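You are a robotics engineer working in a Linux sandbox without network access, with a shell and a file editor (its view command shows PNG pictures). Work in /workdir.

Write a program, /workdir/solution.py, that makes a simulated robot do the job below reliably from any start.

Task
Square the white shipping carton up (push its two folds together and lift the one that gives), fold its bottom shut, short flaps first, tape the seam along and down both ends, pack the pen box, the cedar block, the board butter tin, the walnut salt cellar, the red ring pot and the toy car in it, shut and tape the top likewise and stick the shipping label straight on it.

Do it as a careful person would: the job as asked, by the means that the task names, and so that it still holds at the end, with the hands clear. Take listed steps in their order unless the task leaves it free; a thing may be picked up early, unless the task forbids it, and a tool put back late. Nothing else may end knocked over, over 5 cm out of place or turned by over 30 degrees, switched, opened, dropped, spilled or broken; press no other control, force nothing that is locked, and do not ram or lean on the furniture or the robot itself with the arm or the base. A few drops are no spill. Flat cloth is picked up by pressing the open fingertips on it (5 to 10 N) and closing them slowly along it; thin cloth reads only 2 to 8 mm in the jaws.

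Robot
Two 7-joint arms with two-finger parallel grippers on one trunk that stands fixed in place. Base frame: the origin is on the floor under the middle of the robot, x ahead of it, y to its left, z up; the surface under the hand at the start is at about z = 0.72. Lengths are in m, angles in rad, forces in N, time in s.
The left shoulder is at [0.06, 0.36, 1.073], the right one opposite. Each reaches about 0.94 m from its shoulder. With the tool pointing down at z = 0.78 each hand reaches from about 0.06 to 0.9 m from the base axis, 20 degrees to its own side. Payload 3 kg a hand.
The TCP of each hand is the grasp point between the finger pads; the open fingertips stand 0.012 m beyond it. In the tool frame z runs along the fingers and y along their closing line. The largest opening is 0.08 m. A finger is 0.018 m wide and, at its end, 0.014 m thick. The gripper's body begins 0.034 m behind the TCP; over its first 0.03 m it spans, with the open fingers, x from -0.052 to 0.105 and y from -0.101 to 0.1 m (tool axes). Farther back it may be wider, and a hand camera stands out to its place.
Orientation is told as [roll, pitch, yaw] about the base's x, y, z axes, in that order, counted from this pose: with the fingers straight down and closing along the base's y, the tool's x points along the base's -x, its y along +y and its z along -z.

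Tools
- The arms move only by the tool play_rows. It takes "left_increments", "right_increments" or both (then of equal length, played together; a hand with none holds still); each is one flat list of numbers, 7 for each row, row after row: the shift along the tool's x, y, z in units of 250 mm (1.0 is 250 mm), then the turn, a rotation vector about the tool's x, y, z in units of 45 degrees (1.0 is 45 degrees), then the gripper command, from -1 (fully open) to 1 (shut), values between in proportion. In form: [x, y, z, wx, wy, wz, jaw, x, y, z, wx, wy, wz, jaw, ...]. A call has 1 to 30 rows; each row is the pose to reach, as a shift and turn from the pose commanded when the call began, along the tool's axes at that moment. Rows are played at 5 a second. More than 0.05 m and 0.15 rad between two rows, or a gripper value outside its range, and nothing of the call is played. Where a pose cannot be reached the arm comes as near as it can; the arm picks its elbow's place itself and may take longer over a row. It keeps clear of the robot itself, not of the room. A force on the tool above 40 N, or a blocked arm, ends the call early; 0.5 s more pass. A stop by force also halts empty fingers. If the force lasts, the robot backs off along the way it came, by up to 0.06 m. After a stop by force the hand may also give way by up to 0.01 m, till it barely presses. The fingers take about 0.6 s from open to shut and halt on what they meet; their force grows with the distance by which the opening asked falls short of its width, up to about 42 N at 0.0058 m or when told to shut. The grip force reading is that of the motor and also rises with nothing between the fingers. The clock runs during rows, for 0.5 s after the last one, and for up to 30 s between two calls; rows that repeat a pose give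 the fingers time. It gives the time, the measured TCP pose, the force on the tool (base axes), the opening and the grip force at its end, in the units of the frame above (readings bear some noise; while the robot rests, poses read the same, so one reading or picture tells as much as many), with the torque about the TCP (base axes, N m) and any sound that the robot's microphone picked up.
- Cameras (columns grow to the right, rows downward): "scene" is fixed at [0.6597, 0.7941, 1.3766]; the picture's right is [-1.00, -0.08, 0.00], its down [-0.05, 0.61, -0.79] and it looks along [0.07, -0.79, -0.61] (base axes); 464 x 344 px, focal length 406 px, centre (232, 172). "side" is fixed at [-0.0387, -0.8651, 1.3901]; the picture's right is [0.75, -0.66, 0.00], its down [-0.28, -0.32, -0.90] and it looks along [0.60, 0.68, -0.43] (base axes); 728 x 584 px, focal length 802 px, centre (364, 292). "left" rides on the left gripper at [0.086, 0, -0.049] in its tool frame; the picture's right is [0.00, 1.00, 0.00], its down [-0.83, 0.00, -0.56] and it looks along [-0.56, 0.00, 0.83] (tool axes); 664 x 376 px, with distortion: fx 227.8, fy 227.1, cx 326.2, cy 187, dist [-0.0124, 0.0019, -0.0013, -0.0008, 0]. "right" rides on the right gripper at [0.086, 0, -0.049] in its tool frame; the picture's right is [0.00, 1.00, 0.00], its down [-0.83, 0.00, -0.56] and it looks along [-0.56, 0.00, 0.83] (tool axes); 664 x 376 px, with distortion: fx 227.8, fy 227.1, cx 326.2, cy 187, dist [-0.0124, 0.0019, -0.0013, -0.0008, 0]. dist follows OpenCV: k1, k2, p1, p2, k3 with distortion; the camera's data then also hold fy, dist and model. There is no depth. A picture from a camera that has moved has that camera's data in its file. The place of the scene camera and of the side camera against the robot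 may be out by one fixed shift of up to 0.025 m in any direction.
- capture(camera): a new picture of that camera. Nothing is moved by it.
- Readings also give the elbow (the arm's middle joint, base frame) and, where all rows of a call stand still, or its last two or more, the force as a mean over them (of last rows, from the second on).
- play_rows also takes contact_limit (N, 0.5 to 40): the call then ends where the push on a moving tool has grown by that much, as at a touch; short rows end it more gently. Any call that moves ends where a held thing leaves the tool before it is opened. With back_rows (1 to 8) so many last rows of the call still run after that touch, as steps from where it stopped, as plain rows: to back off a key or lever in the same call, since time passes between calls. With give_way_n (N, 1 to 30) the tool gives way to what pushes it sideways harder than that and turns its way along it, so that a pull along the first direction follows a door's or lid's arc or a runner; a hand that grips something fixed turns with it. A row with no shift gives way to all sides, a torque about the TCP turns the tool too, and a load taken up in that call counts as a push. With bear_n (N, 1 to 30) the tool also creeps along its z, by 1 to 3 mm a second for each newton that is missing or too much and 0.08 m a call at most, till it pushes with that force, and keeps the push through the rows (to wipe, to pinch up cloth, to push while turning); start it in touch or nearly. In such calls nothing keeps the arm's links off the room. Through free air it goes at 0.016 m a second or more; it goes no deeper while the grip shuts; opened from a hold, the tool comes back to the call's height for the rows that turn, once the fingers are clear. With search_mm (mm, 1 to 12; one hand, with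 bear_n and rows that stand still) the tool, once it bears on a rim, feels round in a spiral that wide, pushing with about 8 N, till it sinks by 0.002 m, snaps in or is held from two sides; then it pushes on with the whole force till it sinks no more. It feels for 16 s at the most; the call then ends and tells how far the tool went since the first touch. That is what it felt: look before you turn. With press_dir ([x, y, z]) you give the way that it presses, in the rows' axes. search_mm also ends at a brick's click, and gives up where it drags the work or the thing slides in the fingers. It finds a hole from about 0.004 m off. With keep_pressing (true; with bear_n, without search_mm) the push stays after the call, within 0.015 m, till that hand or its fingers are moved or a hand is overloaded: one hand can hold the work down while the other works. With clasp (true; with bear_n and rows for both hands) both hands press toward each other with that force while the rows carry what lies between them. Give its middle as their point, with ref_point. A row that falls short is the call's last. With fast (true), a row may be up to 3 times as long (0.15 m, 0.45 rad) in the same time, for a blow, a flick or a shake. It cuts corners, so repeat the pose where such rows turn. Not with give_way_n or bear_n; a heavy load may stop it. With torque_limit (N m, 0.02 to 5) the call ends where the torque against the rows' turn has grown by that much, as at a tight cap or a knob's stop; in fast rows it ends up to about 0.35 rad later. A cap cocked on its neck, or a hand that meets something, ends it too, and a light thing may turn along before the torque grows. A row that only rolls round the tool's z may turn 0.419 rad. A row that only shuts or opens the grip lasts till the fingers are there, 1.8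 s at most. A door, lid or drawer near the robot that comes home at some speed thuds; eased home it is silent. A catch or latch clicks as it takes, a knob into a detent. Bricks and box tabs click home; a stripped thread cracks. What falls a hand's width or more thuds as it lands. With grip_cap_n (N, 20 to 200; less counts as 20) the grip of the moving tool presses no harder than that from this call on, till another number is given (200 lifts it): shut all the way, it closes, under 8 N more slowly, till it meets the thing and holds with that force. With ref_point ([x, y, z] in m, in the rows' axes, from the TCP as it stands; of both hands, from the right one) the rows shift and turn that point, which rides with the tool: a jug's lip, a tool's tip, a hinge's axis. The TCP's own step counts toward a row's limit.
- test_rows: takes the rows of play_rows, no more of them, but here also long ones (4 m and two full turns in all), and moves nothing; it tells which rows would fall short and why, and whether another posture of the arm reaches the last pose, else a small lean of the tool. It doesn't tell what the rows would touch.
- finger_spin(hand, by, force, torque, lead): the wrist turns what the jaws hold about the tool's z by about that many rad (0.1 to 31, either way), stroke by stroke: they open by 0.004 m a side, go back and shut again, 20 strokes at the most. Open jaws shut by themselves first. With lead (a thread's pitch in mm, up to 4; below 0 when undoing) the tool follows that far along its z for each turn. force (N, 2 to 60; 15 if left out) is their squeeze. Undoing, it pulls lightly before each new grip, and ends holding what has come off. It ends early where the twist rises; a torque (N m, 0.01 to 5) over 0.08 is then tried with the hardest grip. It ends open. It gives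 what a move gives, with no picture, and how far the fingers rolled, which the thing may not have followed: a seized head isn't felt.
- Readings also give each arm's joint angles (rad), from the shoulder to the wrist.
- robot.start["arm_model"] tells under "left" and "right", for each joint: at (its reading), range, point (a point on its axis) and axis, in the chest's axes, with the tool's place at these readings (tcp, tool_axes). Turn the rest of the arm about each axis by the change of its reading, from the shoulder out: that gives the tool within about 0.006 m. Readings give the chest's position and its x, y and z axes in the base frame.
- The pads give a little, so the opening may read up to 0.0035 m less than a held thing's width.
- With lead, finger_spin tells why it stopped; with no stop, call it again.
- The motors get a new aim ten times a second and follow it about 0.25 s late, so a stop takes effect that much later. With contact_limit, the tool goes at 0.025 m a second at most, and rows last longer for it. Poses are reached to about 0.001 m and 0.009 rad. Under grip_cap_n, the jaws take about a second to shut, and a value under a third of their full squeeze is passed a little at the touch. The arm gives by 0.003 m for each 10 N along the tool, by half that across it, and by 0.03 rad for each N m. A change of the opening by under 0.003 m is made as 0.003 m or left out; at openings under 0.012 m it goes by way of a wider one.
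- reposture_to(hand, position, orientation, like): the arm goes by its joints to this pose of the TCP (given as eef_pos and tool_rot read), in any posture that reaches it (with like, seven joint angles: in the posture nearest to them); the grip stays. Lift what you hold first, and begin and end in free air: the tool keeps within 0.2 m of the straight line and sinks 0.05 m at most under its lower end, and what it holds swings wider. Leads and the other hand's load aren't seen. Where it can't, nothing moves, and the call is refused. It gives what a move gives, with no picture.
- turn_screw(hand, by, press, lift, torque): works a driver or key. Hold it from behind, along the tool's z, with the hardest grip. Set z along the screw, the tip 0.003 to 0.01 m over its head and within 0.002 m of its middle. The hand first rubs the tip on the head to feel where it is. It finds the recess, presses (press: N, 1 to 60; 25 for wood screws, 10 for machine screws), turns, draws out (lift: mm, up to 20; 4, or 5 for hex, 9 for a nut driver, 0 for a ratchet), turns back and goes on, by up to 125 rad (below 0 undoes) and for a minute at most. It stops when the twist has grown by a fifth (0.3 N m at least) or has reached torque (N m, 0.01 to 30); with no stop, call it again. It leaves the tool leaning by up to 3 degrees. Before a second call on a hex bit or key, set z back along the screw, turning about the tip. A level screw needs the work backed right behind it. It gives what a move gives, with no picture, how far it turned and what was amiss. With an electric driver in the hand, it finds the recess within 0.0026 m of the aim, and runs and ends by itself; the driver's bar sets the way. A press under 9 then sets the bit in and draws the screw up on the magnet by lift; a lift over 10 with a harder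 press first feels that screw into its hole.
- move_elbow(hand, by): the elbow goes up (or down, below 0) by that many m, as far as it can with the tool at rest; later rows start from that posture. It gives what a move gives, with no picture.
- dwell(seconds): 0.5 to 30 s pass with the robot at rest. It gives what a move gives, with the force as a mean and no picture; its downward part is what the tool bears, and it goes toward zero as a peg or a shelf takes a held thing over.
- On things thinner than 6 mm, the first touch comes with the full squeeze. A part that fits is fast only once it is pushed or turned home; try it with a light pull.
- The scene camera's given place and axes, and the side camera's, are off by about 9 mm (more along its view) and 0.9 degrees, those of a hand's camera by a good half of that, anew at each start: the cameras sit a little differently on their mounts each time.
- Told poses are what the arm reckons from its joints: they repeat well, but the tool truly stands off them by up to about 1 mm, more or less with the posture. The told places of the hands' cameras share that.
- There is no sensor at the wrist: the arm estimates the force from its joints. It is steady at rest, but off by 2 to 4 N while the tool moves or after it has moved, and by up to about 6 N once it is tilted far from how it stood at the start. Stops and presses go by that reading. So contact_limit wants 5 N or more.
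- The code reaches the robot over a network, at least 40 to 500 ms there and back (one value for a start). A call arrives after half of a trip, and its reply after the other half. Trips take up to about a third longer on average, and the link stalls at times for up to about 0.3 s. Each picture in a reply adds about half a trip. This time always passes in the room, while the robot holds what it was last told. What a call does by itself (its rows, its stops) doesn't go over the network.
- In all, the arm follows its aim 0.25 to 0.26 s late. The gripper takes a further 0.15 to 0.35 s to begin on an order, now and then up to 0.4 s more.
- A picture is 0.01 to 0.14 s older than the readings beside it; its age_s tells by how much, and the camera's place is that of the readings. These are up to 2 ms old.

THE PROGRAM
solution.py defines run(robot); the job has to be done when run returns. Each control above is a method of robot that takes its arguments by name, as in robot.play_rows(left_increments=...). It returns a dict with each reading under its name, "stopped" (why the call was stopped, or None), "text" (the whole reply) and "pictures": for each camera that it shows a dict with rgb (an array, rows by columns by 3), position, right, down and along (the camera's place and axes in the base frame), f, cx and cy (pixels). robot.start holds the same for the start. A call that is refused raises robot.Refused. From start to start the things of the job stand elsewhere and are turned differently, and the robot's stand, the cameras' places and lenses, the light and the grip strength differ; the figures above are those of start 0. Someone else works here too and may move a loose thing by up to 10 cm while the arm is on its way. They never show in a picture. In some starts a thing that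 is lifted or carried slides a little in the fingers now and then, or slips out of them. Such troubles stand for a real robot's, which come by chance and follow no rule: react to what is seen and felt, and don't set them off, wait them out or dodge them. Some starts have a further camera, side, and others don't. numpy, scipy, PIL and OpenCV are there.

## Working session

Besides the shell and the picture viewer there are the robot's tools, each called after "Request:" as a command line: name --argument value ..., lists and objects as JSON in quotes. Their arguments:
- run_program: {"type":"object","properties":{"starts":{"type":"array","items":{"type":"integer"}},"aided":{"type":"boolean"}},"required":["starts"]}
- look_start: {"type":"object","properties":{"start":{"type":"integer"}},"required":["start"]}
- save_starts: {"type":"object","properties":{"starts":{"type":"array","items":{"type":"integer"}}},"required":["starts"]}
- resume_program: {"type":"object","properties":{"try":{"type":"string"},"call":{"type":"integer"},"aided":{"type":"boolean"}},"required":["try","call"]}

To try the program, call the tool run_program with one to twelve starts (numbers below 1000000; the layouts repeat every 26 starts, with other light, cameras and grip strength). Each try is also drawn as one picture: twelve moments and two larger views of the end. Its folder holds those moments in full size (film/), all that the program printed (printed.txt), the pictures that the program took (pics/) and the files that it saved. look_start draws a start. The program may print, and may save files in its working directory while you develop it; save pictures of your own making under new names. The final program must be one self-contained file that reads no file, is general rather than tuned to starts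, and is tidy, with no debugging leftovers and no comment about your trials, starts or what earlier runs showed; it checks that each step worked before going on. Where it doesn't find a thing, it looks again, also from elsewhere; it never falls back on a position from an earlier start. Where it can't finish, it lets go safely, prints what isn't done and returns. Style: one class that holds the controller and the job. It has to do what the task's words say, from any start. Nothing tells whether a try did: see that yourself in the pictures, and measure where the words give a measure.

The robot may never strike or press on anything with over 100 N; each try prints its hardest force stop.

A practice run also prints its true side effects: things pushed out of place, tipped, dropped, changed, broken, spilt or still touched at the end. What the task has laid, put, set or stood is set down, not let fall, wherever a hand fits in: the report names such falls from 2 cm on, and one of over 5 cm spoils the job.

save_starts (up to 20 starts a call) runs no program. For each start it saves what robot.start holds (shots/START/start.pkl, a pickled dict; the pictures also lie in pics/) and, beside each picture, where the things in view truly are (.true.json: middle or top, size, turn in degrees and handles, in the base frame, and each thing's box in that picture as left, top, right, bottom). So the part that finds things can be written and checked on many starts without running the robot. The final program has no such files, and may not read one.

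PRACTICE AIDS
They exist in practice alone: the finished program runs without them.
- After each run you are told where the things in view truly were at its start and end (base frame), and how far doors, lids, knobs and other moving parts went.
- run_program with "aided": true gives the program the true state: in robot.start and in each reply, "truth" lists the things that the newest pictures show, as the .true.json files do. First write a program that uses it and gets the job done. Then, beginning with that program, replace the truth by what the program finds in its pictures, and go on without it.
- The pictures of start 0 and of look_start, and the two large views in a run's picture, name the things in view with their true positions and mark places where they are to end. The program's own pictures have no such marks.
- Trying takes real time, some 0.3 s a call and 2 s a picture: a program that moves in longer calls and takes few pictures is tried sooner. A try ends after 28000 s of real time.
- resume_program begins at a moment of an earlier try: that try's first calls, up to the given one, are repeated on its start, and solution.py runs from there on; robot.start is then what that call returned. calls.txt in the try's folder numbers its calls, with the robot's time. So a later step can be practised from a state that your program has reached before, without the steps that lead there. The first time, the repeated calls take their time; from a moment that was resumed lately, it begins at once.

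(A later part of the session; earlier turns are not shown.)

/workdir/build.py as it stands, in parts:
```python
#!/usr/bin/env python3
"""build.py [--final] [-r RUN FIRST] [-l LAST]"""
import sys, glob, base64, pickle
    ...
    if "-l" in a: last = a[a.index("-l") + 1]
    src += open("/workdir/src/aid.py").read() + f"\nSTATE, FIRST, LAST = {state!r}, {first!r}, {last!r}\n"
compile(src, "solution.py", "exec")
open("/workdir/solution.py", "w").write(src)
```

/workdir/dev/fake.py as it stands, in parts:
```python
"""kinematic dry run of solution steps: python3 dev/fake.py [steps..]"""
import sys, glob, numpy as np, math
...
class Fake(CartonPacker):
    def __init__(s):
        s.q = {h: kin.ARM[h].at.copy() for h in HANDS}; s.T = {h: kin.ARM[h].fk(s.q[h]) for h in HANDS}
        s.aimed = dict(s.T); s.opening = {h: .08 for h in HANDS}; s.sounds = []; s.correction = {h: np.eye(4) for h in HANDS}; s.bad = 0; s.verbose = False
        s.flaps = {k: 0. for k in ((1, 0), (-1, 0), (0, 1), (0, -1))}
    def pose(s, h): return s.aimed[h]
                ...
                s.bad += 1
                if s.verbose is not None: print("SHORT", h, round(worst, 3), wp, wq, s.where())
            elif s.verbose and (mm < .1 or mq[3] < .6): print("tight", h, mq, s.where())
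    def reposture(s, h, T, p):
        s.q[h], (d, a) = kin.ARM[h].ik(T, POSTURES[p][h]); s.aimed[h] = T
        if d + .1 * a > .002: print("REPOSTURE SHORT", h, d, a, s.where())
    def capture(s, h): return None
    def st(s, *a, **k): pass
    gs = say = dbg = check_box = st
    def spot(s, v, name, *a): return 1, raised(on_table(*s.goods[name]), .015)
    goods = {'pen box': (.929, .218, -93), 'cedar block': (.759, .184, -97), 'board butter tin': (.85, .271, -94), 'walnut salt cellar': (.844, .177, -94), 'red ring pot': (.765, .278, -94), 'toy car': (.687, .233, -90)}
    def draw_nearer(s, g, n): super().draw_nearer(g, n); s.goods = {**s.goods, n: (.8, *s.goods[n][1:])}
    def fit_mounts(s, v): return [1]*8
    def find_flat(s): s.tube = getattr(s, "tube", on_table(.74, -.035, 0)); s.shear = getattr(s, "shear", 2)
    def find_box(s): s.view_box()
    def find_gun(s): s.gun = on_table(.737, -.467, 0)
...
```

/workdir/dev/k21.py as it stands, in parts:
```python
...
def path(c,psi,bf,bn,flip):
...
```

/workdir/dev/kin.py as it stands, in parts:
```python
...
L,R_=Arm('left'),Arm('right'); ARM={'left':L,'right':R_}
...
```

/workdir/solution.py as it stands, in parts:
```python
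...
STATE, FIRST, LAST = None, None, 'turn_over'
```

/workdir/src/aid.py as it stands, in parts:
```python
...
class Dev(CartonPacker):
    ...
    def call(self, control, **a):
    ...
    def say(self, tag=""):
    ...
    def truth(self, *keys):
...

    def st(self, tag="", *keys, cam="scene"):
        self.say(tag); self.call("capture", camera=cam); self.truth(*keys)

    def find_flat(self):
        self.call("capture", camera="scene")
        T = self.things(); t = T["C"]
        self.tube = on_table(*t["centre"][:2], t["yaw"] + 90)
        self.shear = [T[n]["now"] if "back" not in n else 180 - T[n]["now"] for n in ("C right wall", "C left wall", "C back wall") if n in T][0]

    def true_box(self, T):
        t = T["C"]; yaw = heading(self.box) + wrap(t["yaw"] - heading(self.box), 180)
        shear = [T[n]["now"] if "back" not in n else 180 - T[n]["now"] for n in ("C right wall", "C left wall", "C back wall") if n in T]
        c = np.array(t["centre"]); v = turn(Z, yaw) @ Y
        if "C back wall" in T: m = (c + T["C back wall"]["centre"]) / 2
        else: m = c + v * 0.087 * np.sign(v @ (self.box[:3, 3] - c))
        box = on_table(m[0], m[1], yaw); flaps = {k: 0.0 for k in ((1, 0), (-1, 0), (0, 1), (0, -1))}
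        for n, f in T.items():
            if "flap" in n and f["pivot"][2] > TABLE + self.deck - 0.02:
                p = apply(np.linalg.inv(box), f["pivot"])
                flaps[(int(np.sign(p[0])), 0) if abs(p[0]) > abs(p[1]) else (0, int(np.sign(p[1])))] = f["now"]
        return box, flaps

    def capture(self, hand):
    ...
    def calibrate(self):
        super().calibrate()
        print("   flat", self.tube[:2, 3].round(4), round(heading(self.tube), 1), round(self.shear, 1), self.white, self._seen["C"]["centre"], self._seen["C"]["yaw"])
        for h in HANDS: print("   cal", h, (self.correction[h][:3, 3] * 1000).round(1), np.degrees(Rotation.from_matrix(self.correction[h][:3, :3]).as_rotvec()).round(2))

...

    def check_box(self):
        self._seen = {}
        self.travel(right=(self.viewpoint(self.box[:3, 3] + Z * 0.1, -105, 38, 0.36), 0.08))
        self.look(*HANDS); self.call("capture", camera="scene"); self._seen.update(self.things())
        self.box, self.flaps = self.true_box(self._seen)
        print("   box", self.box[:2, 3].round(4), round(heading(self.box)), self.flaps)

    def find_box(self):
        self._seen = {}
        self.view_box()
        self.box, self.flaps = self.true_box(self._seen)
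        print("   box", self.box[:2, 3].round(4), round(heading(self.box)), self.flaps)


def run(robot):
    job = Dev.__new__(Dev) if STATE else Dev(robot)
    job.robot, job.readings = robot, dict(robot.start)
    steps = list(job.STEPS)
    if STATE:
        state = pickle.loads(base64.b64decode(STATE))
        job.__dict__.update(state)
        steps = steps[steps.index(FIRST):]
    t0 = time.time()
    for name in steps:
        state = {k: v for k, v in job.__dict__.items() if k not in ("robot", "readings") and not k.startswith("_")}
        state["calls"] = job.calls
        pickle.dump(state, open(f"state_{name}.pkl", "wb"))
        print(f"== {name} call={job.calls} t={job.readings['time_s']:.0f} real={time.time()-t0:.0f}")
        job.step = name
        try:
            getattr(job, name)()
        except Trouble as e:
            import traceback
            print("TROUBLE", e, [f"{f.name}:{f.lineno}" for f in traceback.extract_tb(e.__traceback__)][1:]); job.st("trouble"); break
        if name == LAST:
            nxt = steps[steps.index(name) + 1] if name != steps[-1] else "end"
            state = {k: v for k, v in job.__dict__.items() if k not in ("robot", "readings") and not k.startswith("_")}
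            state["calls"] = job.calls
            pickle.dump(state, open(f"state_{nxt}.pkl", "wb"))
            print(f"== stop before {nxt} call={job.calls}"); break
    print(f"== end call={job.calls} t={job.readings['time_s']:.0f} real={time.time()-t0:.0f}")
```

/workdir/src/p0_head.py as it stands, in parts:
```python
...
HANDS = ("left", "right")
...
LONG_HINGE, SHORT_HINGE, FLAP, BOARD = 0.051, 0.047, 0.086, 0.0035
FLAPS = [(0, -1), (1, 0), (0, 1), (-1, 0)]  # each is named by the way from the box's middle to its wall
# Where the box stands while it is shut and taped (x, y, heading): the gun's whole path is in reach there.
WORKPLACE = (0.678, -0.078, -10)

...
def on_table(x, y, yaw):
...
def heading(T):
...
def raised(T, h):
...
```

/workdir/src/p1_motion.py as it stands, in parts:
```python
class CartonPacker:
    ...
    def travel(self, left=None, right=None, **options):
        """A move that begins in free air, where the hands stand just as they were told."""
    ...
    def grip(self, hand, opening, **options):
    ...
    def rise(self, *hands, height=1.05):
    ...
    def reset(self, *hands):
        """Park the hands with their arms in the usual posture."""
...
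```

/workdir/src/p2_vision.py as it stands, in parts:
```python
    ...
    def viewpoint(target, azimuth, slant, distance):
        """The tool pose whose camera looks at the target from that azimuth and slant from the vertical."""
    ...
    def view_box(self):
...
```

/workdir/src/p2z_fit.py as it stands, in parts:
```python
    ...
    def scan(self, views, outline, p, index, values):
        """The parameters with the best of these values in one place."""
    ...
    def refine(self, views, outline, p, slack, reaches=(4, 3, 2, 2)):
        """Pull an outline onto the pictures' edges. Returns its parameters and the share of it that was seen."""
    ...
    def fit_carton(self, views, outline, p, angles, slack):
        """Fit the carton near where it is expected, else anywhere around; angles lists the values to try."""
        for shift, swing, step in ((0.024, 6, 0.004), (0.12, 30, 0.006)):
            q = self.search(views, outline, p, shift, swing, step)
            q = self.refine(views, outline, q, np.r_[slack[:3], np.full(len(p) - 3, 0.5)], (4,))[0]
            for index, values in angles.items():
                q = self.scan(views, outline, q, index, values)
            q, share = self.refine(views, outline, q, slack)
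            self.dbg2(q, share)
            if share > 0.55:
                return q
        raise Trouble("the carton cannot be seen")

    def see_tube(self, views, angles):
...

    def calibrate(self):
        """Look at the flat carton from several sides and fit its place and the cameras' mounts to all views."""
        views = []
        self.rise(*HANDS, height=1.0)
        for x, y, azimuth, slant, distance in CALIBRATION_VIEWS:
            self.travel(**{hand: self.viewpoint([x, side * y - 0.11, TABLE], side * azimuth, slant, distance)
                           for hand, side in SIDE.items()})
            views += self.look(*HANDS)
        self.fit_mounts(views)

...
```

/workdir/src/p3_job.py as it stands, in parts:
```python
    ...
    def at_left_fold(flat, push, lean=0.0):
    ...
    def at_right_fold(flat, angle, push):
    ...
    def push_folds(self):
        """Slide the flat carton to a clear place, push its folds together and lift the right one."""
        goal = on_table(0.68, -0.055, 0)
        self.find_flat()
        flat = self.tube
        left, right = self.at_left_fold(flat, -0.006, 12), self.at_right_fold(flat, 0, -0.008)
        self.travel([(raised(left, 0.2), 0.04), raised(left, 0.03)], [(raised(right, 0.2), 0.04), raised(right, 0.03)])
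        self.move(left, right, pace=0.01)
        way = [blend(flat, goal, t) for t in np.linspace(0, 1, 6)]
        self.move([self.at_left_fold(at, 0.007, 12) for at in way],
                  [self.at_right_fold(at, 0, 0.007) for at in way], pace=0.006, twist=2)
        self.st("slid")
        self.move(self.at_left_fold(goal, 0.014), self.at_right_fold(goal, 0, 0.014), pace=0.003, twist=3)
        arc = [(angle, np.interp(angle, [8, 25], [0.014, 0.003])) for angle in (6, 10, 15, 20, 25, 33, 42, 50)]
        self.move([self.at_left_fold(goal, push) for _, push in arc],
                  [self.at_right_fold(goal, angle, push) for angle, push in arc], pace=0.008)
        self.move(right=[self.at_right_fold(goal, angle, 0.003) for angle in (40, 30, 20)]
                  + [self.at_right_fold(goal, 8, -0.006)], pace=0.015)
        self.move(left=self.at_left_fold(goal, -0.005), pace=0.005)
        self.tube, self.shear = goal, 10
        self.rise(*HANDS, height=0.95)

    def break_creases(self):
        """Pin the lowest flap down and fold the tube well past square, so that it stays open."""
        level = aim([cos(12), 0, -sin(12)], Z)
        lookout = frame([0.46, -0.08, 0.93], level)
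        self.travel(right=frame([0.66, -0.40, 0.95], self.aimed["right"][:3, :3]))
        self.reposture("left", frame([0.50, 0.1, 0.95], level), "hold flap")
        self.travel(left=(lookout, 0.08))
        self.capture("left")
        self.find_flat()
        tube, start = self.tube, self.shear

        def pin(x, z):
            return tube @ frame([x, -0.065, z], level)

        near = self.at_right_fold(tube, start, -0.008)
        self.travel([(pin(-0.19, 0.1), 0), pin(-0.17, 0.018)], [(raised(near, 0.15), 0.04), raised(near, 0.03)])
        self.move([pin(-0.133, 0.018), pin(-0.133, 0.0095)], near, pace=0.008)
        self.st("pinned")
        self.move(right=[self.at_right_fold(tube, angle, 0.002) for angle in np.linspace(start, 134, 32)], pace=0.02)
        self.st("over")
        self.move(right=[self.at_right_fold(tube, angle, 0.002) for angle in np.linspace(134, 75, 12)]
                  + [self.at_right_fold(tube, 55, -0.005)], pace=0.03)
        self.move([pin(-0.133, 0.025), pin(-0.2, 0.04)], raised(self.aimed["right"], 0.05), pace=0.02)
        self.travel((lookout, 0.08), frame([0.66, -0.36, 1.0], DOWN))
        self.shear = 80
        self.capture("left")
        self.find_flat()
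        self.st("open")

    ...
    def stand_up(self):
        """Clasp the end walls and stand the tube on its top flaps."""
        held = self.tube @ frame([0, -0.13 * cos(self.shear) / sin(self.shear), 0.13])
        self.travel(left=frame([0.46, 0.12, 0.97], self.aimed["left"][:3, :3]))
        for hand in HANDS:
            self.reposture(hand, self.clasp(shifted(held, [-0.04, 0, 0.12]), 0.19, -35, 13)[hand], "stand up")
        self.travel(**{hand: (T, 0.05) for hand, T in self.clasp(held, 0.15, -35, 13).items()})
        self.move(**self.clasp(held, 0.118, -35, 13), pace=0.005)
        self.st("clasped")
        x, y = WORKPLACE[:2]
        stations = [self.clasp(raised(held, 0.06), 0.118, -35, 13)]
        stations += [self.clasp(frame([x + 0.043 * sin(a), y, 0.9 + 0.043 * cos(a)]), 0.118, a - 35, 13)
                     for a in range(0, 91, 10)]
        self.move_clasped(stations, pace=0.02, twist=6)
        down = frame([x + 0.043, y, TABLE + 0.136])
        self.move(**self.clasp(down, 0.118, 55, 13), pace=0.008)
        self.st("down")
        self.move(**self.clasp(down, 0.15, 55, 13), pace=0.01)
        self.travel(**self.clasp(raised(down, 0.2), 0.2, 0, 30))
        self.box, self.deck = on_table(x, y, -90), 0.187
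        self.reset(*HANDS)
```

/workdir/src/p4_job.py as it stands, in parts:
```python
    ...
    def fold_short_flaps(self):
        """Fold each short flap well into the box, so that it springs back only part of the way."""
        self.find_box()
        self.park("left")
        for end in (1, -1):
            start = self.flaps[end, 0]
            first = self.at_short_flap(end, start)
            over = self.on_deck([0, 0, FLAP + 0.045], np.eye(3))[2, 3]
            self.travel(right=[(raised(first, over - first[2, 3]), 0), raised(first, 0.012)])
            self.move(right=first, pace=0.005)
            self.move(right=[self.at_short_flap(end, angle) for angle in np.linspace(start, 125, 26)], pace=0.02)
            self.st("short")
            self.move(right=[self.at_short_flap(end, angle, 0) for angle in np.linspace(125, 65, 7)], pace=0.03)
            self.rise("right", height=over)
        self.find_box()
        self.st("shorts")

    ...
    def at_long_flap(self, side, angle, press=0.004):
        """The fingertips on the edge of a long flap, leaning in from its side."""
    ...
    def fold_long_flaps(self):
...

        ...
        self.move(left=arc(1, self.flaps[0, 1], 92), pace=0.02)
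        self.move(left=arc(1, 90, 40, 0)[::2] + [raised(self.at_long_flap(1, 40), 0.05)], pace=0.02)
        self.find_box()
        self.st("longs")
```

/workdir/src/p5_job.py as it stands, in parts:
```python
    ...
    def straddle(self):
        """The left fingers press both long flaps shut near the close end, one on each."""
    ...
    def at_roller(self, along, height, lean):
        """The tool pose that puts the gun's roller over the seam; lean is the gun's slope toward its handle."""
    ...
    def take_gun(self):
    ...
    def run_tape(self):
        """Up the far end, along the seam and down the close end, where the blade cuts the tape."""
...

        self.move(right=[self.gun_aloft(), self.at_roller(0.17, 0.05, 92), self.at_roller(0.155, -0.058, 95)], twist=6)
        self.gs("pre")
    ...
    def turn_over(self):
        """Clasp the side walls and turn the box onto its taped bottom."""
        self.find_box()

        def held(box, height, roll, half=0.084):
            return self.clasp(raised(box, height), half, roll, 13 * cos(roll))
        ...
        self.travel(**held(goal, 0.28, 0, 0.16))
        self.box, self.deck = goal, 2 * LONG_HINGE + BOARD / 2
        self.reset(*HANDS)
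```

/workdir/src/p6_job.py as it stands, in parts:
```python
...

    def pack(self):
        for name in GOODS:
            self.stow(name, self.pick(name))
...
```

View /workdir/v/m.png

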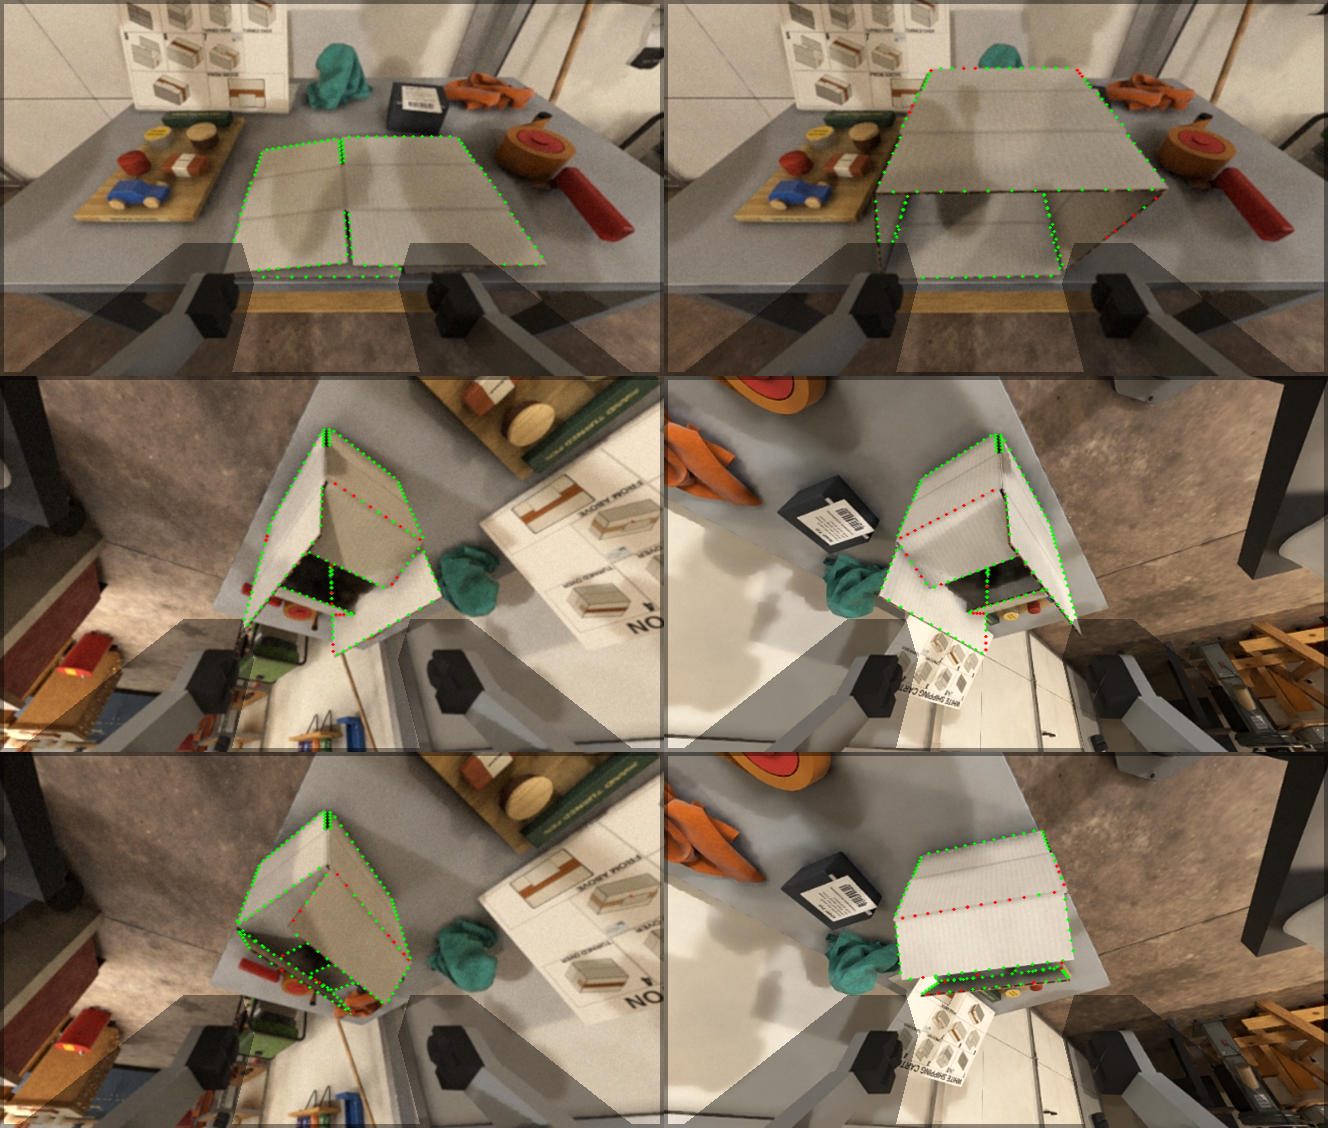

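```bash
cd /workdir; python3 - <<'E'
s=open('src/p2z_fit.py').read()
s=s.replace('''            q = self.refine(views, outline, q, np.r_[slack[:3], np.full(len(p) - 3, 0.5)], (4,))[0]
            for index, values in angles.items():
                q = self.scan(views, outline, q, index, values)
            q, share = self.refine(views, outline, q, slack)
''','''            for _ in range(2):
                q = self.refine(views, outline, q, np.r_[slack[:3], np.full(len(p) - 3, 0.5)], (5, 4))[0]
                for index, values in angles.items():
                    q = self.scan(views, outline, q, index, values)
            q, share = self.refine(views, outline, q, slack)
''')
s=s.replace('''    def calibrate(self):''','''    def find_box(self):
        self.see_box(self.view_box())

    def calibrate(self):''')
open('src/p2z_fit.py','w').write(s)
s=open('src/p3_job.py').read()
s=s.replace('''        self.find_flat()
        flat = self.tube
        left, right = self.at_left_fold(flat, -0.006, 12), self.at_right_fold(flat, 0, -0.008)
        self.travel([(raised(left, 0.2), 0.04), raised(left, 0.03)], [(raised(right, 0.2), 0.04), raised(right, 0.03)])
''','''        self.travel(raised(self.at_left_fold(self.tube, 0), 0.22), raised(self.at_right_fold(self.tube, 0, 0), 0.22))
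        self.see_tube(self.look(*HANDS), np.arange(0, 14, 2))
        flat = self.tube
        left, right = self.at_left_fold(flat, -0.006, 12), self.at_right_fold(flat, 0, -0.008)
        self.travel([(raised(left, 0.1), 0.04), raised(left, 0.03)], [(raised(right, 0.1), 0.04), raised(right, 0.03)])
''')
s=s.replace('''        self.capture("left")
        self.find_flat()
        tube, start''','''        self.see_tube(self.look("left"), np.arange(0, 40, 2))
        tube, start''')
s=s.replace('''        self.shear = 80
        self.capture("left")
        self.find_flat()
''','''        self.shear = 74
        self.see_tube(self.look("left"), np.arange(10, 110, 3))
''')
s=s.replace('''        self.box, self.deck = on_table(x, y, -90), 0.187
''','''        self.box, self.deck, self.flaps = on_table(x, y, -90), 0.187, dict.fromkeys(FLAPS, 0)
''')
open('src/p3_job.py','w').write(s)
s=open('src/p4_job.py').read()
s=s.replace('''            self.rise("right", height=over)
''','''            self.rise("right", height=over)
            self.flaps[end, 0] = 65
''')
s=s.replace('''+ [raised(self.at_long_flap(1, 40), 0.05)], pace=0.02)
''','''+ [raised(self.at_long_flap(1, 40), 0.05)], pace=0.02)
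        self.flaps = dict(zip(FLAPS, (42, 87, 42, 87)))
''')
open('src/p4_job.py','w').write(s)
s=open('src/p5_job.py').read()
s=s.replace('''        self.find_box()

        def held''','''        self.flaps = dict.fromkeys(FLAPS, 90)
        self.find_box()

        def held''').replace("self.box, self.deck = goal, 2 * LONG_HINGE + BOARD / 2\n        self.reset(*HANDS)","self.box, self.deck, self.flaps = goal, 2 * LONG_HINGE + BOARD / 2, dict.fromkeys(FLAPS, 0)\n        self.reset(*HANDS)\n        self.find_box()")
open('src/p5_job.py','w').write(s)
s=open('src/p6_job.py').read()
s=s.replace('''    def pack(self):
''','''    def check_box(self):
        self.travel(right=(self.viewpoint(self.box[:3, 3] + Z * 0.1, -105, 38, 0.36), 0.08))
        self.grip("left", 0.08)
        self.see_box(self.look(*HANDS))

    def pack(self):
''')
open('src/p6_job.py','w').write(s)
s=open('src/aid.py').read()
a=s.index('    def find_flat(self):'); b=s.index('    def true_box')
s=s[:a]+s[b:]
a=s.index('    def check_box(self):'); b=s.index('def run(robot)')
s=s[:a]+'''    def dbg2(self, q, share):
        print("   fit", q[:2].round(4), q[2:].round(1).tolist(), round(float(share), 2))

    def look(self, *hands):
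        self._seen = {}
        return super().look(*hands)

    def see_box(self, views):
        super().see_box(views)
        if "C" in self._seen:
            box, flaps = self.true_box(self._seen); print("   true", box[:2, 3].round(4), round(heading(box)), [flaps[f] for f in FLAPS])


'''+s[b:]
s=s.replace(''', self.white, self._seen["C"]["centre"], self._seen["C"]["yaw"])''',")")
s=s.replace('''    def st(self, tag="", *keys, cam="scene"):
        self.say(tag); self.call("capture", camera=cam); self.truth(*keys)''','''    def st(self, tag="", *keys, cam="scene"):
        self.say(tag)
        if self.step in WATCH: self.call("capture", camera=cam); self.truth(*keys)''')
open('src/aid.py','w').write(s)
s=open('build.py').read()
s=s.replace('''f"\\nSTATE, FIRST, LAST = {state!r}, {first!r}, {last!r}\\n"''','''f"\\nSTATE, FIRST, LAST, WATCH = {state!r}, {first!r}, {last!r}, {(a[a.index('-w') + 1].split(',') if '-w' in a else [])!r}\\n"''')
open('build.py','w').write(s)
s=open('dev/fake.py').read()
s=s.replace("    def find_box(s): s.view_box()","    def see_box(s, *a): pass\n    see_tube = see_box").replace("s.flaps = {k","s.tube = on_table(.74, -.035, 0); s.shear = 2; s.flaps = {k").replace("gs = say = dbg = check_box = st","gs = say = dbg = st")
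open('dev/fake.py','w').write(s)
E
python3 dev/boxtest.py | grep '\['; python3 dev/fake.py 2>&1 | grep -v -e tight -e ==; python3 build.py -l turn_over -w run_tape,return_gun,turn_over
```

```text
    [ 0.6932 -0.0591  0.0586 10.4616] 1.0
    [ 0.6934 -0.054   0.6469 73.0301] 0.87
    [  0.6748  -0.1199 -90.9541  90.694    0.803    0.5545   0.2209   1.2982] 0.82
    [  0.6758  -0.1192 -90.5571  87.7637  -0.3742  65.6318   0.5133  65.0959] 0.83
    [  0.6686  -0.1228 -90.3446  86.14    -0.5263  67.3467  98.1297  84.3797] 0.27
    [  0.668   -0.198  -90.5925  87.2909  -0.9627  48.3577   0.7222  58.51  ] 0.73
    [  0.6795  -0.1214 -19.8536  87.0232   0.5133  66.1408   0.3392  64.3026] 0.85
    [  0.6863  -0.1249 -20.3555  89.248   38.4468  87.6562  44.6989  85.9992] 0.85
```

Request:
run_program --starts '[1]' --aided true

```text
start 1: the program ran to its end; ended at 240 s after 121 calls; force stops 0; side effects: wj carton back bottom is still touched; wj carton front bottom is still touched; wj gun is still touched; picture: runs/044_start1/film.png
truly, at the start (base frame, m): white shipping carton middle [0.728, -0.021, 0.722], turned -104.0 degrees; pen box middle [0.925, 0.225, 0.747], turned -89.0 degrees; white shipping carton inside top [0.685, -0.01, 0.808], turned -104.0 degrees; cedar block middle [0.758, 0.182, 0.746], turned -93.0 degrees; board butter tin middle [0.843, 0.273, 0.748], turned -90.0 degrees; walnut salt cellar middle [0.843, 0.179, 0.753], turned -90.0 degrees; red ring pot middle [0.758, 0.276, 0.752], turned -90.0 degrees; toy car middle [0.683, 0.227, 0.752], turned -86.0 degrees; shipping label middle [0.926, -0.286, 0.795], turned -102.0 degrees; white shipping carton back bottom flap middle [0.596, -0.162, 0.732],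 turned to 0.0 degrees (shut 90.0, open 0.0); white shipping carton right bottom flap middle [0.591, -0.197, 0.725], turned to -0.0 degrees (shut 90.0, open 0.0); white shipping carton back wall middle [0.687, -0.185, 0.732], turned to 178.0 degrees (shut 90.0, open 0.0); white shipping carton front bottom flap middle [0.637, 0.002, 0.722], turned to 0.0 degrees (shut 90.0, open 0.0); white shipping carton right wall middle [0.678, -0.22, 0.725], turned to 2.0 degrees (shut 90.0, open 0.0); white shipping carton left bottom flap middle [0.65, 0.036, 0.729], turned to 0.0 degrees (shut 90.0, open 0.0); order board middle [0.803, 0.226, 0.727], turned -90.0 degrees
truly, at the end (base frame, m): white shipping carton middle [0.671, -0.166, 0.856], turned -10.0 degrees; pen box middle [0.925, 0.225, 0.747], turned -89.0 degrees; white shipping carton inside top [0.686, -0.08, 0.901], turned -10.0 degrees; cedar block middle [0.758, 0.182, 0.746], turned -93.0 degrees; board butter tin middle [0.843, 0.273, 0.748], turned -90.0 degrees; walnut salt cellar middle [0.843, 0.179, 0.753], turned -90.0 degrees; red ring pot middle [0.758, 0.276, 0.752], turned -90.0 degrees; toy car middle [0.683, 0.227, 0.752], turned -86.0 degrees; shipping label middle [0.926, -0.286, 0.795], turned -102.0 degrees; white shipping carton left bottom flap middle [0.609, -0.067, 0.903], turned to 89.7 degrees (shut 90.0, open 0.0); red tape gun middle [0.904, -0.126, 1.096], turned -55.0 degrees; white shipping carton left wall middle [0.566, -0.059, 0.856], turned to 89.8 degrees (shut 90.0, open 0.0); white shipping carton front bottom flap middle [0.678, -0.123, 0.907], turned to 89.9 degrees (shut 90.0, open 0.0); white shipping carton back bottom flap middle [0.694, -0.037, 0.907], turned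 to 90.0 degrees (shut 90.0, open 0.0); white shipping carton back wall middle [0.702, 0.005, 0.856], turned to 90.2 degrees (shut 90.0, open 0.0); white shipping carton right bottom flap middle [0.764, -0.094, 0.903], turned to 89.7 degrees (shut 90.0, open 0.0)
truly, parts that move: white shipping carton back bottom flap turns from 90 (shut) to 0 (open) degrees: 0 at the start, -0.3 to 90.3 on the way, 90 at the end; white shipping carton right bottom flap turns from 90 (shut) to 0 (open) degrees: -0 at the start, -0 to 123.5 on the way, 89.7 at the end; white shipping carton back wall turns from 90 (shut) to 0 (open) degrees: 178 at the start, 45 to 178 on the way, 90.2 at the end; white shipping carton front bottom flap turns from 90 (shut) to 0 (open) degrees: 0 at the start, -0.3 to 90.2 on the way, 89.9 at the end; white shipping carton right wall turns from 90 (shut) to 0 (open) degrees: 2 at the start, 2 to 135 on the way, 89.7 at the end; white shipping carton left bottom flap turns from 90 (shut) to 0 (open) degrees: 0 at the start, -0.1 to 123 on the way, 89.7 at the end; white shipping carton left wall turns from 90 (shut) to 0 (open) degrees: 2 at the start, 2 to 91.1 on the way, 89.8 at the end; white shipping carton right top flap turns from 90 (shut) to 0 (open) degrees: -0 at the start, -0 to -0 on the way, -0 at the end
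[0.555,-0.125,0.734] e5.2 F[-1,3,14] g0.0000 | r [0.688,-0.075,0.849] e7.5 F[-1,-8,13] g0.0403
   fit [ 0.6888 -0.0548] [0.3, 71.8] 0.88
[43 74s] open | l [0.46,-0.08,0.93] e0.3 F[0,2,2] g0.0800 | r [0.66,-0.36,1.0] e0.3 F[0,-1,-2] g0.0400
== stand_up call=43 t=74 real=95
[48 88s] clasped | l [0.69,0.044,0.85] e10.6 F[-1,19,10] g0.0499 | r [0.692,-0.239,0.852] e10.6 F[4,-18,5] g0.0508
[50 96s] down | l [0.723,0.06,0.856] e7.1 F[1,11,8] g0.0499 | r [0.722,-0.216,0.857] e6.5 F[2,-12,4] g0.0499
== fold_short_flaps call=56 t=106 real=126
   fit [ 0.6736 -0.0782] [-90.9, 90.6, 0.6, 0.3, 0.3, 1.2] 0.85
   true [ 0.674 -0.078] -91 [0.0, -0.0, 0.0, 0.0]
[65 123s] short | l [0.52,0.28,1.06] e0.2 F[1,0,2] g0.0800 | r [0.699,-0.13,0.879] e1.3 F[1,2,3] g0.0000
[70 136s] short | l [0.52,0.28,1.06] e0.4 F[1,1,2] g0.0800 | r [0.701,-0.027,0.88] e2.3 F[1,-3,3] g0.0000
   fit [ 0.6739 -0.0772] [-89.8, 87.6, -0.3, 64.8, 0.2, 60.1] 0.87
   true [ 0.674  -0.0775] -90 [-0.2, 64.2, -0.1, 63.8]
[77 144s] shorts | l [0.575,0.08,1.124] e0.7 F[-1,2,1] g0.0800 | r [0.575,-0.238,1.125] e0.6 F[1,1,-1] g0.0800
== turn_box call=77 t=144 real=163
   fit [ 0.6781 -0.0785] [-9.7, 87.3, 0.2, 65.4, -0.3, 64.1] 0.81
   true [ 0.6785 -0.078 ] -10 [-0.1, 64.2, -0.1, 63.7]
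[88 171s] turned | l [0.579,0.08,1.124] e0.5 F[0,2,1] g0.0800 | r [0.579,-0.236,1.125] e0.7 F[1,-1,1] g0.0800
== fold_long_flaps call=88 t=171 real=191
[90 177s] held | l [0.685,-0.035,0.917] e0.9 F[0,1,4] g0.0797 | r [0.662,-0.172,1.014] e0.3 F[1,0,0] g0.0595
[94 187s] long1 | l [0.694,0.015,1.029] e0.7 F[-1,0,2] g0.0601 | r [0.678,-0.087,0.923] e2.8 F[0,0,7] g0.0595
   fit [ 0.6859 -0.0802] [-10.0, 89.0, 38.8, 37.8, 44.5, 86.5] 0.75
   true [ 0.6865 -0.0795] -10 [38.8, 87.1, 44.6, 86.6]
[103 205s] longs | l [0.579,0.081,1.124] e0.6 F[-1,-1,2] g0.0800 | r [0.579,-0.238,1.125] e0.4 F[1,0,-2] g0.0797
== straddle call=103 t=205 real=230
== take_gun call=105 t=214 real=238
   spot tape gun 0.88 [ 0.7186 -0.4936] -7.5 None
== run_tape call=117 t=232 real=267
   STOP 119 the right hand fell short by 0.110 m and 6 degrees {'right': [0.014, 1.148, 0.244, 0.49, 1.051, 1.279, 1.585]}
   TEST every row is in reach
TROUBLE the right hand fell short by 0.110 m and 6 degrees ['run_tape:824', 'move:231']
[120 240s] trouble | l [0.608,-0.067,0.923] e4.0 F[-2,3,10] g0.0415 | r [0.886,-0.122,1.13] e0.0 F[2,-3,-3] g0.0220
      T: C [0.671, -0.165, 0.856] y-10.0 t90; baW=90; bbf=90; fbf=90; lbf=90; leW=90; rbf=90
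== end call=121 t=240 real=286
```

```bash
cd /workdir; python3 - <<'E'
s=open('src/p5_job.py').read()
s=s.replace("self.at_roller(0.17, 0.05, 92), self.at_roller(0.155, -0.058, 95)]","self.at_roller(0.15, 0.04, 84), self.at_roller(0.147, -0.058, 92)]")
open('src/p5_job.py','w').write(s)
s=open('src/p0_head.py').read()
s=s.replace("WORKPLACE = (0.678, -0.078, -10)","WORKPLACE = (0.67, -0.078, -11)")
open('src/p0_head.py','w').write(s)
E
cat > dev/wp2.py <<'E'
import sys; sys.path.insert(0,'/workdir/dev')
from fake import *
for x,y,a in ((.686,-.08,-10),(.678,-.08,-11),(.678,-.08,-14)):
  for deck in (.187,.1038):
    f=Fake(); f.box=on_table(x,y,a); f.deck=deck; f.reset(*HANDS); f.take_gun(); f.straddle(); L=[]
    f.gs=lambda t: L.append((t,f.q['right'].round(2)))
    f.run_tape(); print(x,y,a,deck,'q4',[float(q[3]) for t,q in L][:5],'q5',[float(q[4]) for t,q in L][-5:],L[0][1])
E
python3 dev/wp2.py; python3 build.py -r 44 run_tape -l turn_over -w run_tape,return_gun,turn_over
```

```text
0.686 -0.08 -10 0.187 q4 [0.93, 1.01, 1.0, 0.99, 1.42] q5 [2.18, 2.55, 2.56, 2.18, 2.25] [0.03 1.02 0.15 0.93 1.26 1.17 1.32]
0.686 -0.08 -10 0.1038 q4 [0.89, 0.97, 0.99, 1.0, 1.44] q5 [2.27, 2.49, 2.32, 2.19, 2.28] [0.02 1.15 0.19 0.89 1.25 1.14 1.23]
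0.678 -0.08 -11 0.187 q4 [1.04, 1.11, 1.1, 1.09, 1.48] q5 [2.23, 2.61, 2.61, 2.22, 2.3] [0.02 0.95 0.17 1.04 1.27 1.14 1.28]
0.678 -0.08 -11 0.1038 q4 [1.01, 1.07, 1.09, 1.1, 1.5] q5 [2.32, 2.54, 2.36, 2.25, 2.34] [-0.    1.09  0.21  1.01  1.27  1.1   1.18]
0.678 -0.08 -14 0.187 q4 [1.14, 1.19, 1.19, 1.18, 1.53] q5 [2.33, 2.73, 2.72, 2.33, 2.42] [-0.01  0.9   0.19  1.14  1.3   1.08  1.25]
0.678 -0.08 -14 0.1038 q4 [1.1, 1.16, 1.18, 1.19, 1.55] q5 [2.43, 2.6, 2.46, 2.37, 2.46] [-0.03  1.03  0.23  1.1   1.29  1.04  1.15]
resume 044_start1 call 117
```

Request:
resume_program --try "044_start1" --call 117 --aided true

```text
start 1: the program ran to its end; ended at 354 s after 55 calls; force stops 0; side effects: none; picture: runs/045_start1/film.png
truly, at the start (base frame, m): white shipping carton middle [0.728, -0.021, 0.722], turned -104.0 degrees; pen box middle [0.925, 0.225, 0.747], turned -89.0 degrees; white shipping carton inside top [0.685, -0.01, 0.808], turned -104.0 degrees; cedar block middle [0.758, 0.182, 0.746], turned -93.0 degrees; board butter tin middle [0.843, 0.273, 0.748], turned -90.0 degrees; walnut salt cellar middle [0.843, 0.179, 0.753], turned -90.0 degrees; red ring pot middle [0.758, 0.276, 0.752], turned -90.0 degrees; toy car middle [0.683, 0.227, 0.752], turned -86.0 degrees; shipping label middle [0.926, -0.286, 0.795], turned -102.0 degrees; white shipping carton back bottom flap middle [0.596, -0.162, 0.732], turned to 0.0 degrees (shut 90.0, open 0.0); white shipping carton right bottom flap middle [0.591, -0.197, 0.725], turned to -0.0 degrees (shut 90.0, open 0.0); white shipping carton back wall middle [0.687, -0.185, 0.732], turned to 178.0 degrees (shut 90.0, open 0.0); white shipping carton front bottom flap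 middle [0.637, 0.002, 0.722], turned to 0.0 degrees (shut 90.0, open 0.0); white shipping carton right wall middle [0.678, -0.22, 0.725], turned to 2.0 degrees (shut 90.0, open 0.0); white shipping carton left bottom flap middle [0.65, 0.036, 0.729], turned to 0.0 degrees (shut 90.0, open 0.0); order board middle [0.803, 0.226, 0.727], turned -90.0 degrees
truly, at the end (base frame, m): white shipping carton middle [0.652, -0.163, 0.772], turned 169.0 degrees; pen box middle [0.925, 0.225, 0.747], turned -89.0 degrees; white shipping carton inside top [0.669, -0.078, 0.728], turned 169.0 degrees; cedar block middle [0.758, 0.182, 0.746], turned -93.0 degrees; board butter tin middle [0.843, 0.273, 0.748], turned -90.0 degrees; walnut salt cellar middle [0.843, 0.179, 0.753], turned -90.0 degrees; red ring pot middle [0.758, 0.276, 0.752], turned -90.0 degrees; toy car middle [0.683, 0.227, 0.752], turned -86.0 degrees; shipping label middle [0.926, -0.286, 0.795], turned -102.0 degrees; white shipping carton front top flap middle [0.652, -0.163, 0.866], turned to 0.8 degrees (shut 90.0, open 0.0); white shipping carton back top flap middle [0.685, 0.007, 0.866], turned to 0.8 degrees (shut 90.0, open 0.0); white shipping carton right top flap middle [0.549, -0.055, 0.862], turned to -0.0 degrees (shut 90.0, open 0.0); white shipping carton back wall middle [0.685, 0.007, 0.772], turned to 90.2 degrees (shut 90.0, open 0.0); white shipping carton right wall middle [0.549, -0.054, 0.772], turned to 89.8 degrees (shut 90.0, open 0.0); white shipping carton left top flap middle [0.788, -0.101, 0.862], turned to 0.0 degrees (shut 90.0, open 0.0); white shipping carton right bottom flap middle [0.591, -0.063, 0.726], turned to 89.9 degrees (shut 90.0, open 0.0)
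truly, parts that move: white shipping carton back bottom flap turns from 90 (shut) to 0 (open) degrees: 0 at the start, -0.3 to 90.3 on the way, 90.2 at the end; white shipping carton right bottom flap turns from 90 (shut) to 0 (open) degrees: -0 at the start, -0 to 123.5 on the way, 89.9 at the end; white shipping carton back wall turns from 90 (shut) to 0 (open) degrees: 178 at the start, 45 to 178 on the way, 90.2 at the end; white shipping carton front bottom flap turns from 90 (shut) to 0 (open) degrees: 0 at the start, -0.3 to 90.3 on the way, 90.2 at the end; white shipping carton right wall turns from 90 (shut) to 0 (open) degrees: 2 at the start, 2 to 135 on the way, 89.8 at the end; white shipping carton left bottom flap turns from 90 (shut) to 0 (open) degrees: 0 at the start, -0.1 to 123 on the way, 89.9 at the end; white shipping carton left wall turns from 90 (shut) to 0 (open) degrees: 2 at the start, 2 to 91.1 on the way, 89.8 at the end; white shipping carton right top flap turns from 90 (shut) to 0 (open) degrees: -0 at the start, -0 to -0 on the way, -0 at the end
  123 ['heard: rip']
   gun (0.118, 0.01, 80) [ 5.4 -2.5 -0.4] gap 0.0220 e 3.1 0.8 [-0.1  0.6  0.3  1.4  1.3  1.   1. ]
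      124 ['heard: rip, rip']
   gun (0.05, 0.01, 80) [ 4.4 -2.3  4.4] gap 0.0220 e 4.0 0.3 [-0.1  0.4  0.4  1.7  1.4  1.   0.9]
[124 254s] top | l [0.607,-0.067,0.923] e4.1 F[-1,2,9] g0.0391 | r [0.738,-0.09,1.099] e4.0 F[4,-3,4] g0.0220
      T: C [0.669, -0.166, 0.856] y-10.0 t90; baW=90; bbf=90; fbf=90; lbf=90; leW=90; rbf=90
[128 262s] aside | l [0.698,-0.013,0.924] e7.1 F[-3,1,19] g0.0601 | r [0.737,-0.089,1.099] e4.1 F[4,-2,4] g0.0220
      T: C [0.67, -0.165, 0.856] y-10.0 t90; baW=90; bbf=90; fbf=90; lbf=90; rbf=90; riW=90
      130 ['heard: rip, rip, rip, rip']
   gun (-0.12, 0.01, 45) [ 3.  -1.8  2.5] gap 0.0220 e 1.6 1.1 [ 0.  -0.3  0.5  2.6  2.2  0.9 -0.1]
      131 ['heard: rip']
   gun (-0.137, -0.004, 20) [ 0.5 -1.8 -5.9] gap 0.0220 e 0.3 0.1 [ 0.  -0.2  0.6  2.8  2.6  1.1 -0.9]
      132 ['heard: rip, rip']
   gun (-0.131, -0.055, 20) [-5.5 -3.  -4.9] gap 0.0220 e 3.1 1.1 [-0.   0.   0.6  2.8  2.5  1.2 -1.1]
      133 ['heard: snap']
   gun (-0.133, -0.055, 52) [-1.  -2.6 -5.9] gap 0.0220 e 1.2 0.5 [-0.  -0.1  0.5  2.6  2.2  0.9 -0.1]
   gun (-0.17, -0.055, 52) [ 2.3 -2.  -4.5] gap 0.0220 e 0.7 0.3 [ 0.  -0.2  0.5  2.7  2.3  1.  -0.2]
[134 283s] taped | l [0.699,-0.014,0.924] e7.3 F[2,-1,18] g0.0598 | r [0.438,-0.036,1.01] e0.7 F[2,-2,-4] g0.0220
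      T: C [0.672, -0.166, 0.856] y-10.0 t90; baW=90; bbf=90; fbf=90; lbf=90; rbf=90; riW=90
== return_gun call=135 t=283 real=94
[144 305s] gun back | l [0.52,0.28,1.06] e0.5 F[-1,2,1] g0.0598 | r [0.52,-0.4,1.06] e0.5 F[1,1,-1] g0.0549
      T: C [0.672, -0.165, 0.856] y-10.0 t90; baW=90; bbf=90; fbf=90; lbf=90; leW=90; red tape gun [0.754, -0.481, 0.749] y-7.0 t0
== turn_over call=145 t=305 real=125
   fit [ 0.6853 -0.0811] [-9.6, 89.2, 77.4, 83.7, 77.9, 83.2] 0.59
   true [ 0.687  -0.0795] -10 [90.2, 90.0, 90.3, 90.0]
[155 325s] clasped | l [0.704,0.02,0.836] e6.0 F[2,9,8] g0.0691 | r [0.67,-0.182,0.835] e5.4 F[0,-12,-1] g0.0698
      T: C [0.674, -0.167, 0.856] y-9.0 t90; baW=90; bbf=90; fbf=90; lbf=90; rbf=90
[160 339s] down | l [0.691,0.023,0.8] e6.2 F[2,8,8] g0.0691 | r [0.652,-0.179,0.8] e5.5 F[-1,-12,-1] g0.0698
      T: C [0.653, -0.163, 0.772] y169.0 t90; baW=90; bbf=90; fbf=90; lbf=90; rbf=90
   fit [ 0.6678 -0.0783] [-11.4, 90.1, 0.5, 0.1, 1.7, 0.5] 0.89
   true [ 0.6685 -0.078 ] -11 [0.8, 0.0, 0.8, -0.0]
== stop before pack call=172
== end call=172 t=354 real=181
```

```bash
cd /workdir; ls runs/045_start1/pics | grep png | tr '\n' ' '; head -12 runs/045_start1/printed.txt | cut -c1-200; python3 mont.py -w 2 $(ls runs/045_start1/pics/*_left.png runs/045_start1/pics/*_right.png | sort | head -4)
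```

```text
155_scene.png 159_scene.png 166_scene.png 177_scene.png 181_left.png 182_right.png 189_scene.png 194_scene.png 204_left.png 205_right.png == run_tape call=117 t=232 real=0
   gun pre [ 1.4 -1.9 -5.3] gap 0.0220 e 0.3 0.3 [-0.   1.   0.3  0.9  1.2  1.1  1.3]
   gun (0.127, -0.058, 95) [ 6.9 -1.5 -4.4] gap 0.0220 e 2.5 1.7 [-0.   1.   0.3  1.   1.2  1.1  1.3]
      121 ['heard: rip']
   gun (0.127, -0.03, 95) [ 6.1 -2.4 -3.9] gap 0.0220 e 2.7 1.6 [-0.   0.9  0.3  1.   1.2  1.1  1.4]
      122 ['heard: rip']
   gun (0.127, -0.005, 95) [ 7.6 -3.7 -4.8] gap 0.0220 e 2.4 1.5 [-0.   0.9  0.3  1.   1.2  1.1  1.4]
      123 ['heard: rip']
   gun (0.118, 0.01, 80) [ 5.4 -2.5 -0.4] gap 0.0220 e 3.1 0.8 [-0.1  0.6  0.3  1.4  1.3  1.   1. ]
      124 ['heard: rip, rip']
   gun (0.05, 0.01, 80) [ 4.4 -2.3  4.4] gap 0.0220 e 4.0 0.3 [-0.1  0.4  0.4  1.7  1.4  1.   0.9]
[124 254s] top | l [0.607,-0.067,0.923] e4.1 F[-1,2,9] g0.0391 | r [0.738,-0.09,1.099] e4.0 F[4,-3,4] g0.0220
(1328, 752)
```

View /workdir/v/m.png

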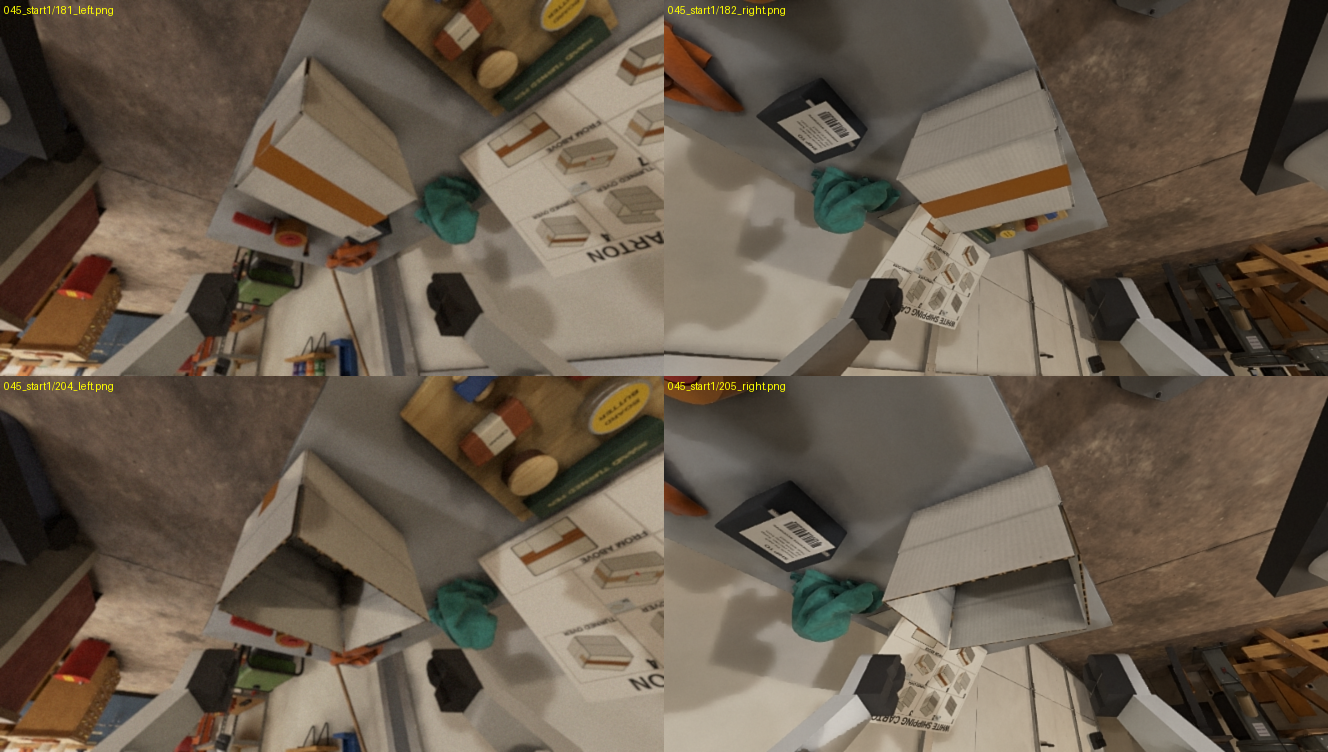

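```bash
cd /workdir; python3 build.py -r 45 pack -l pack -w pack; tail -2 runs/045_start1/calls.txt
```

```text
resume 045_start1 call 172
171 354.0 s capture
172 354.2 s capture
```

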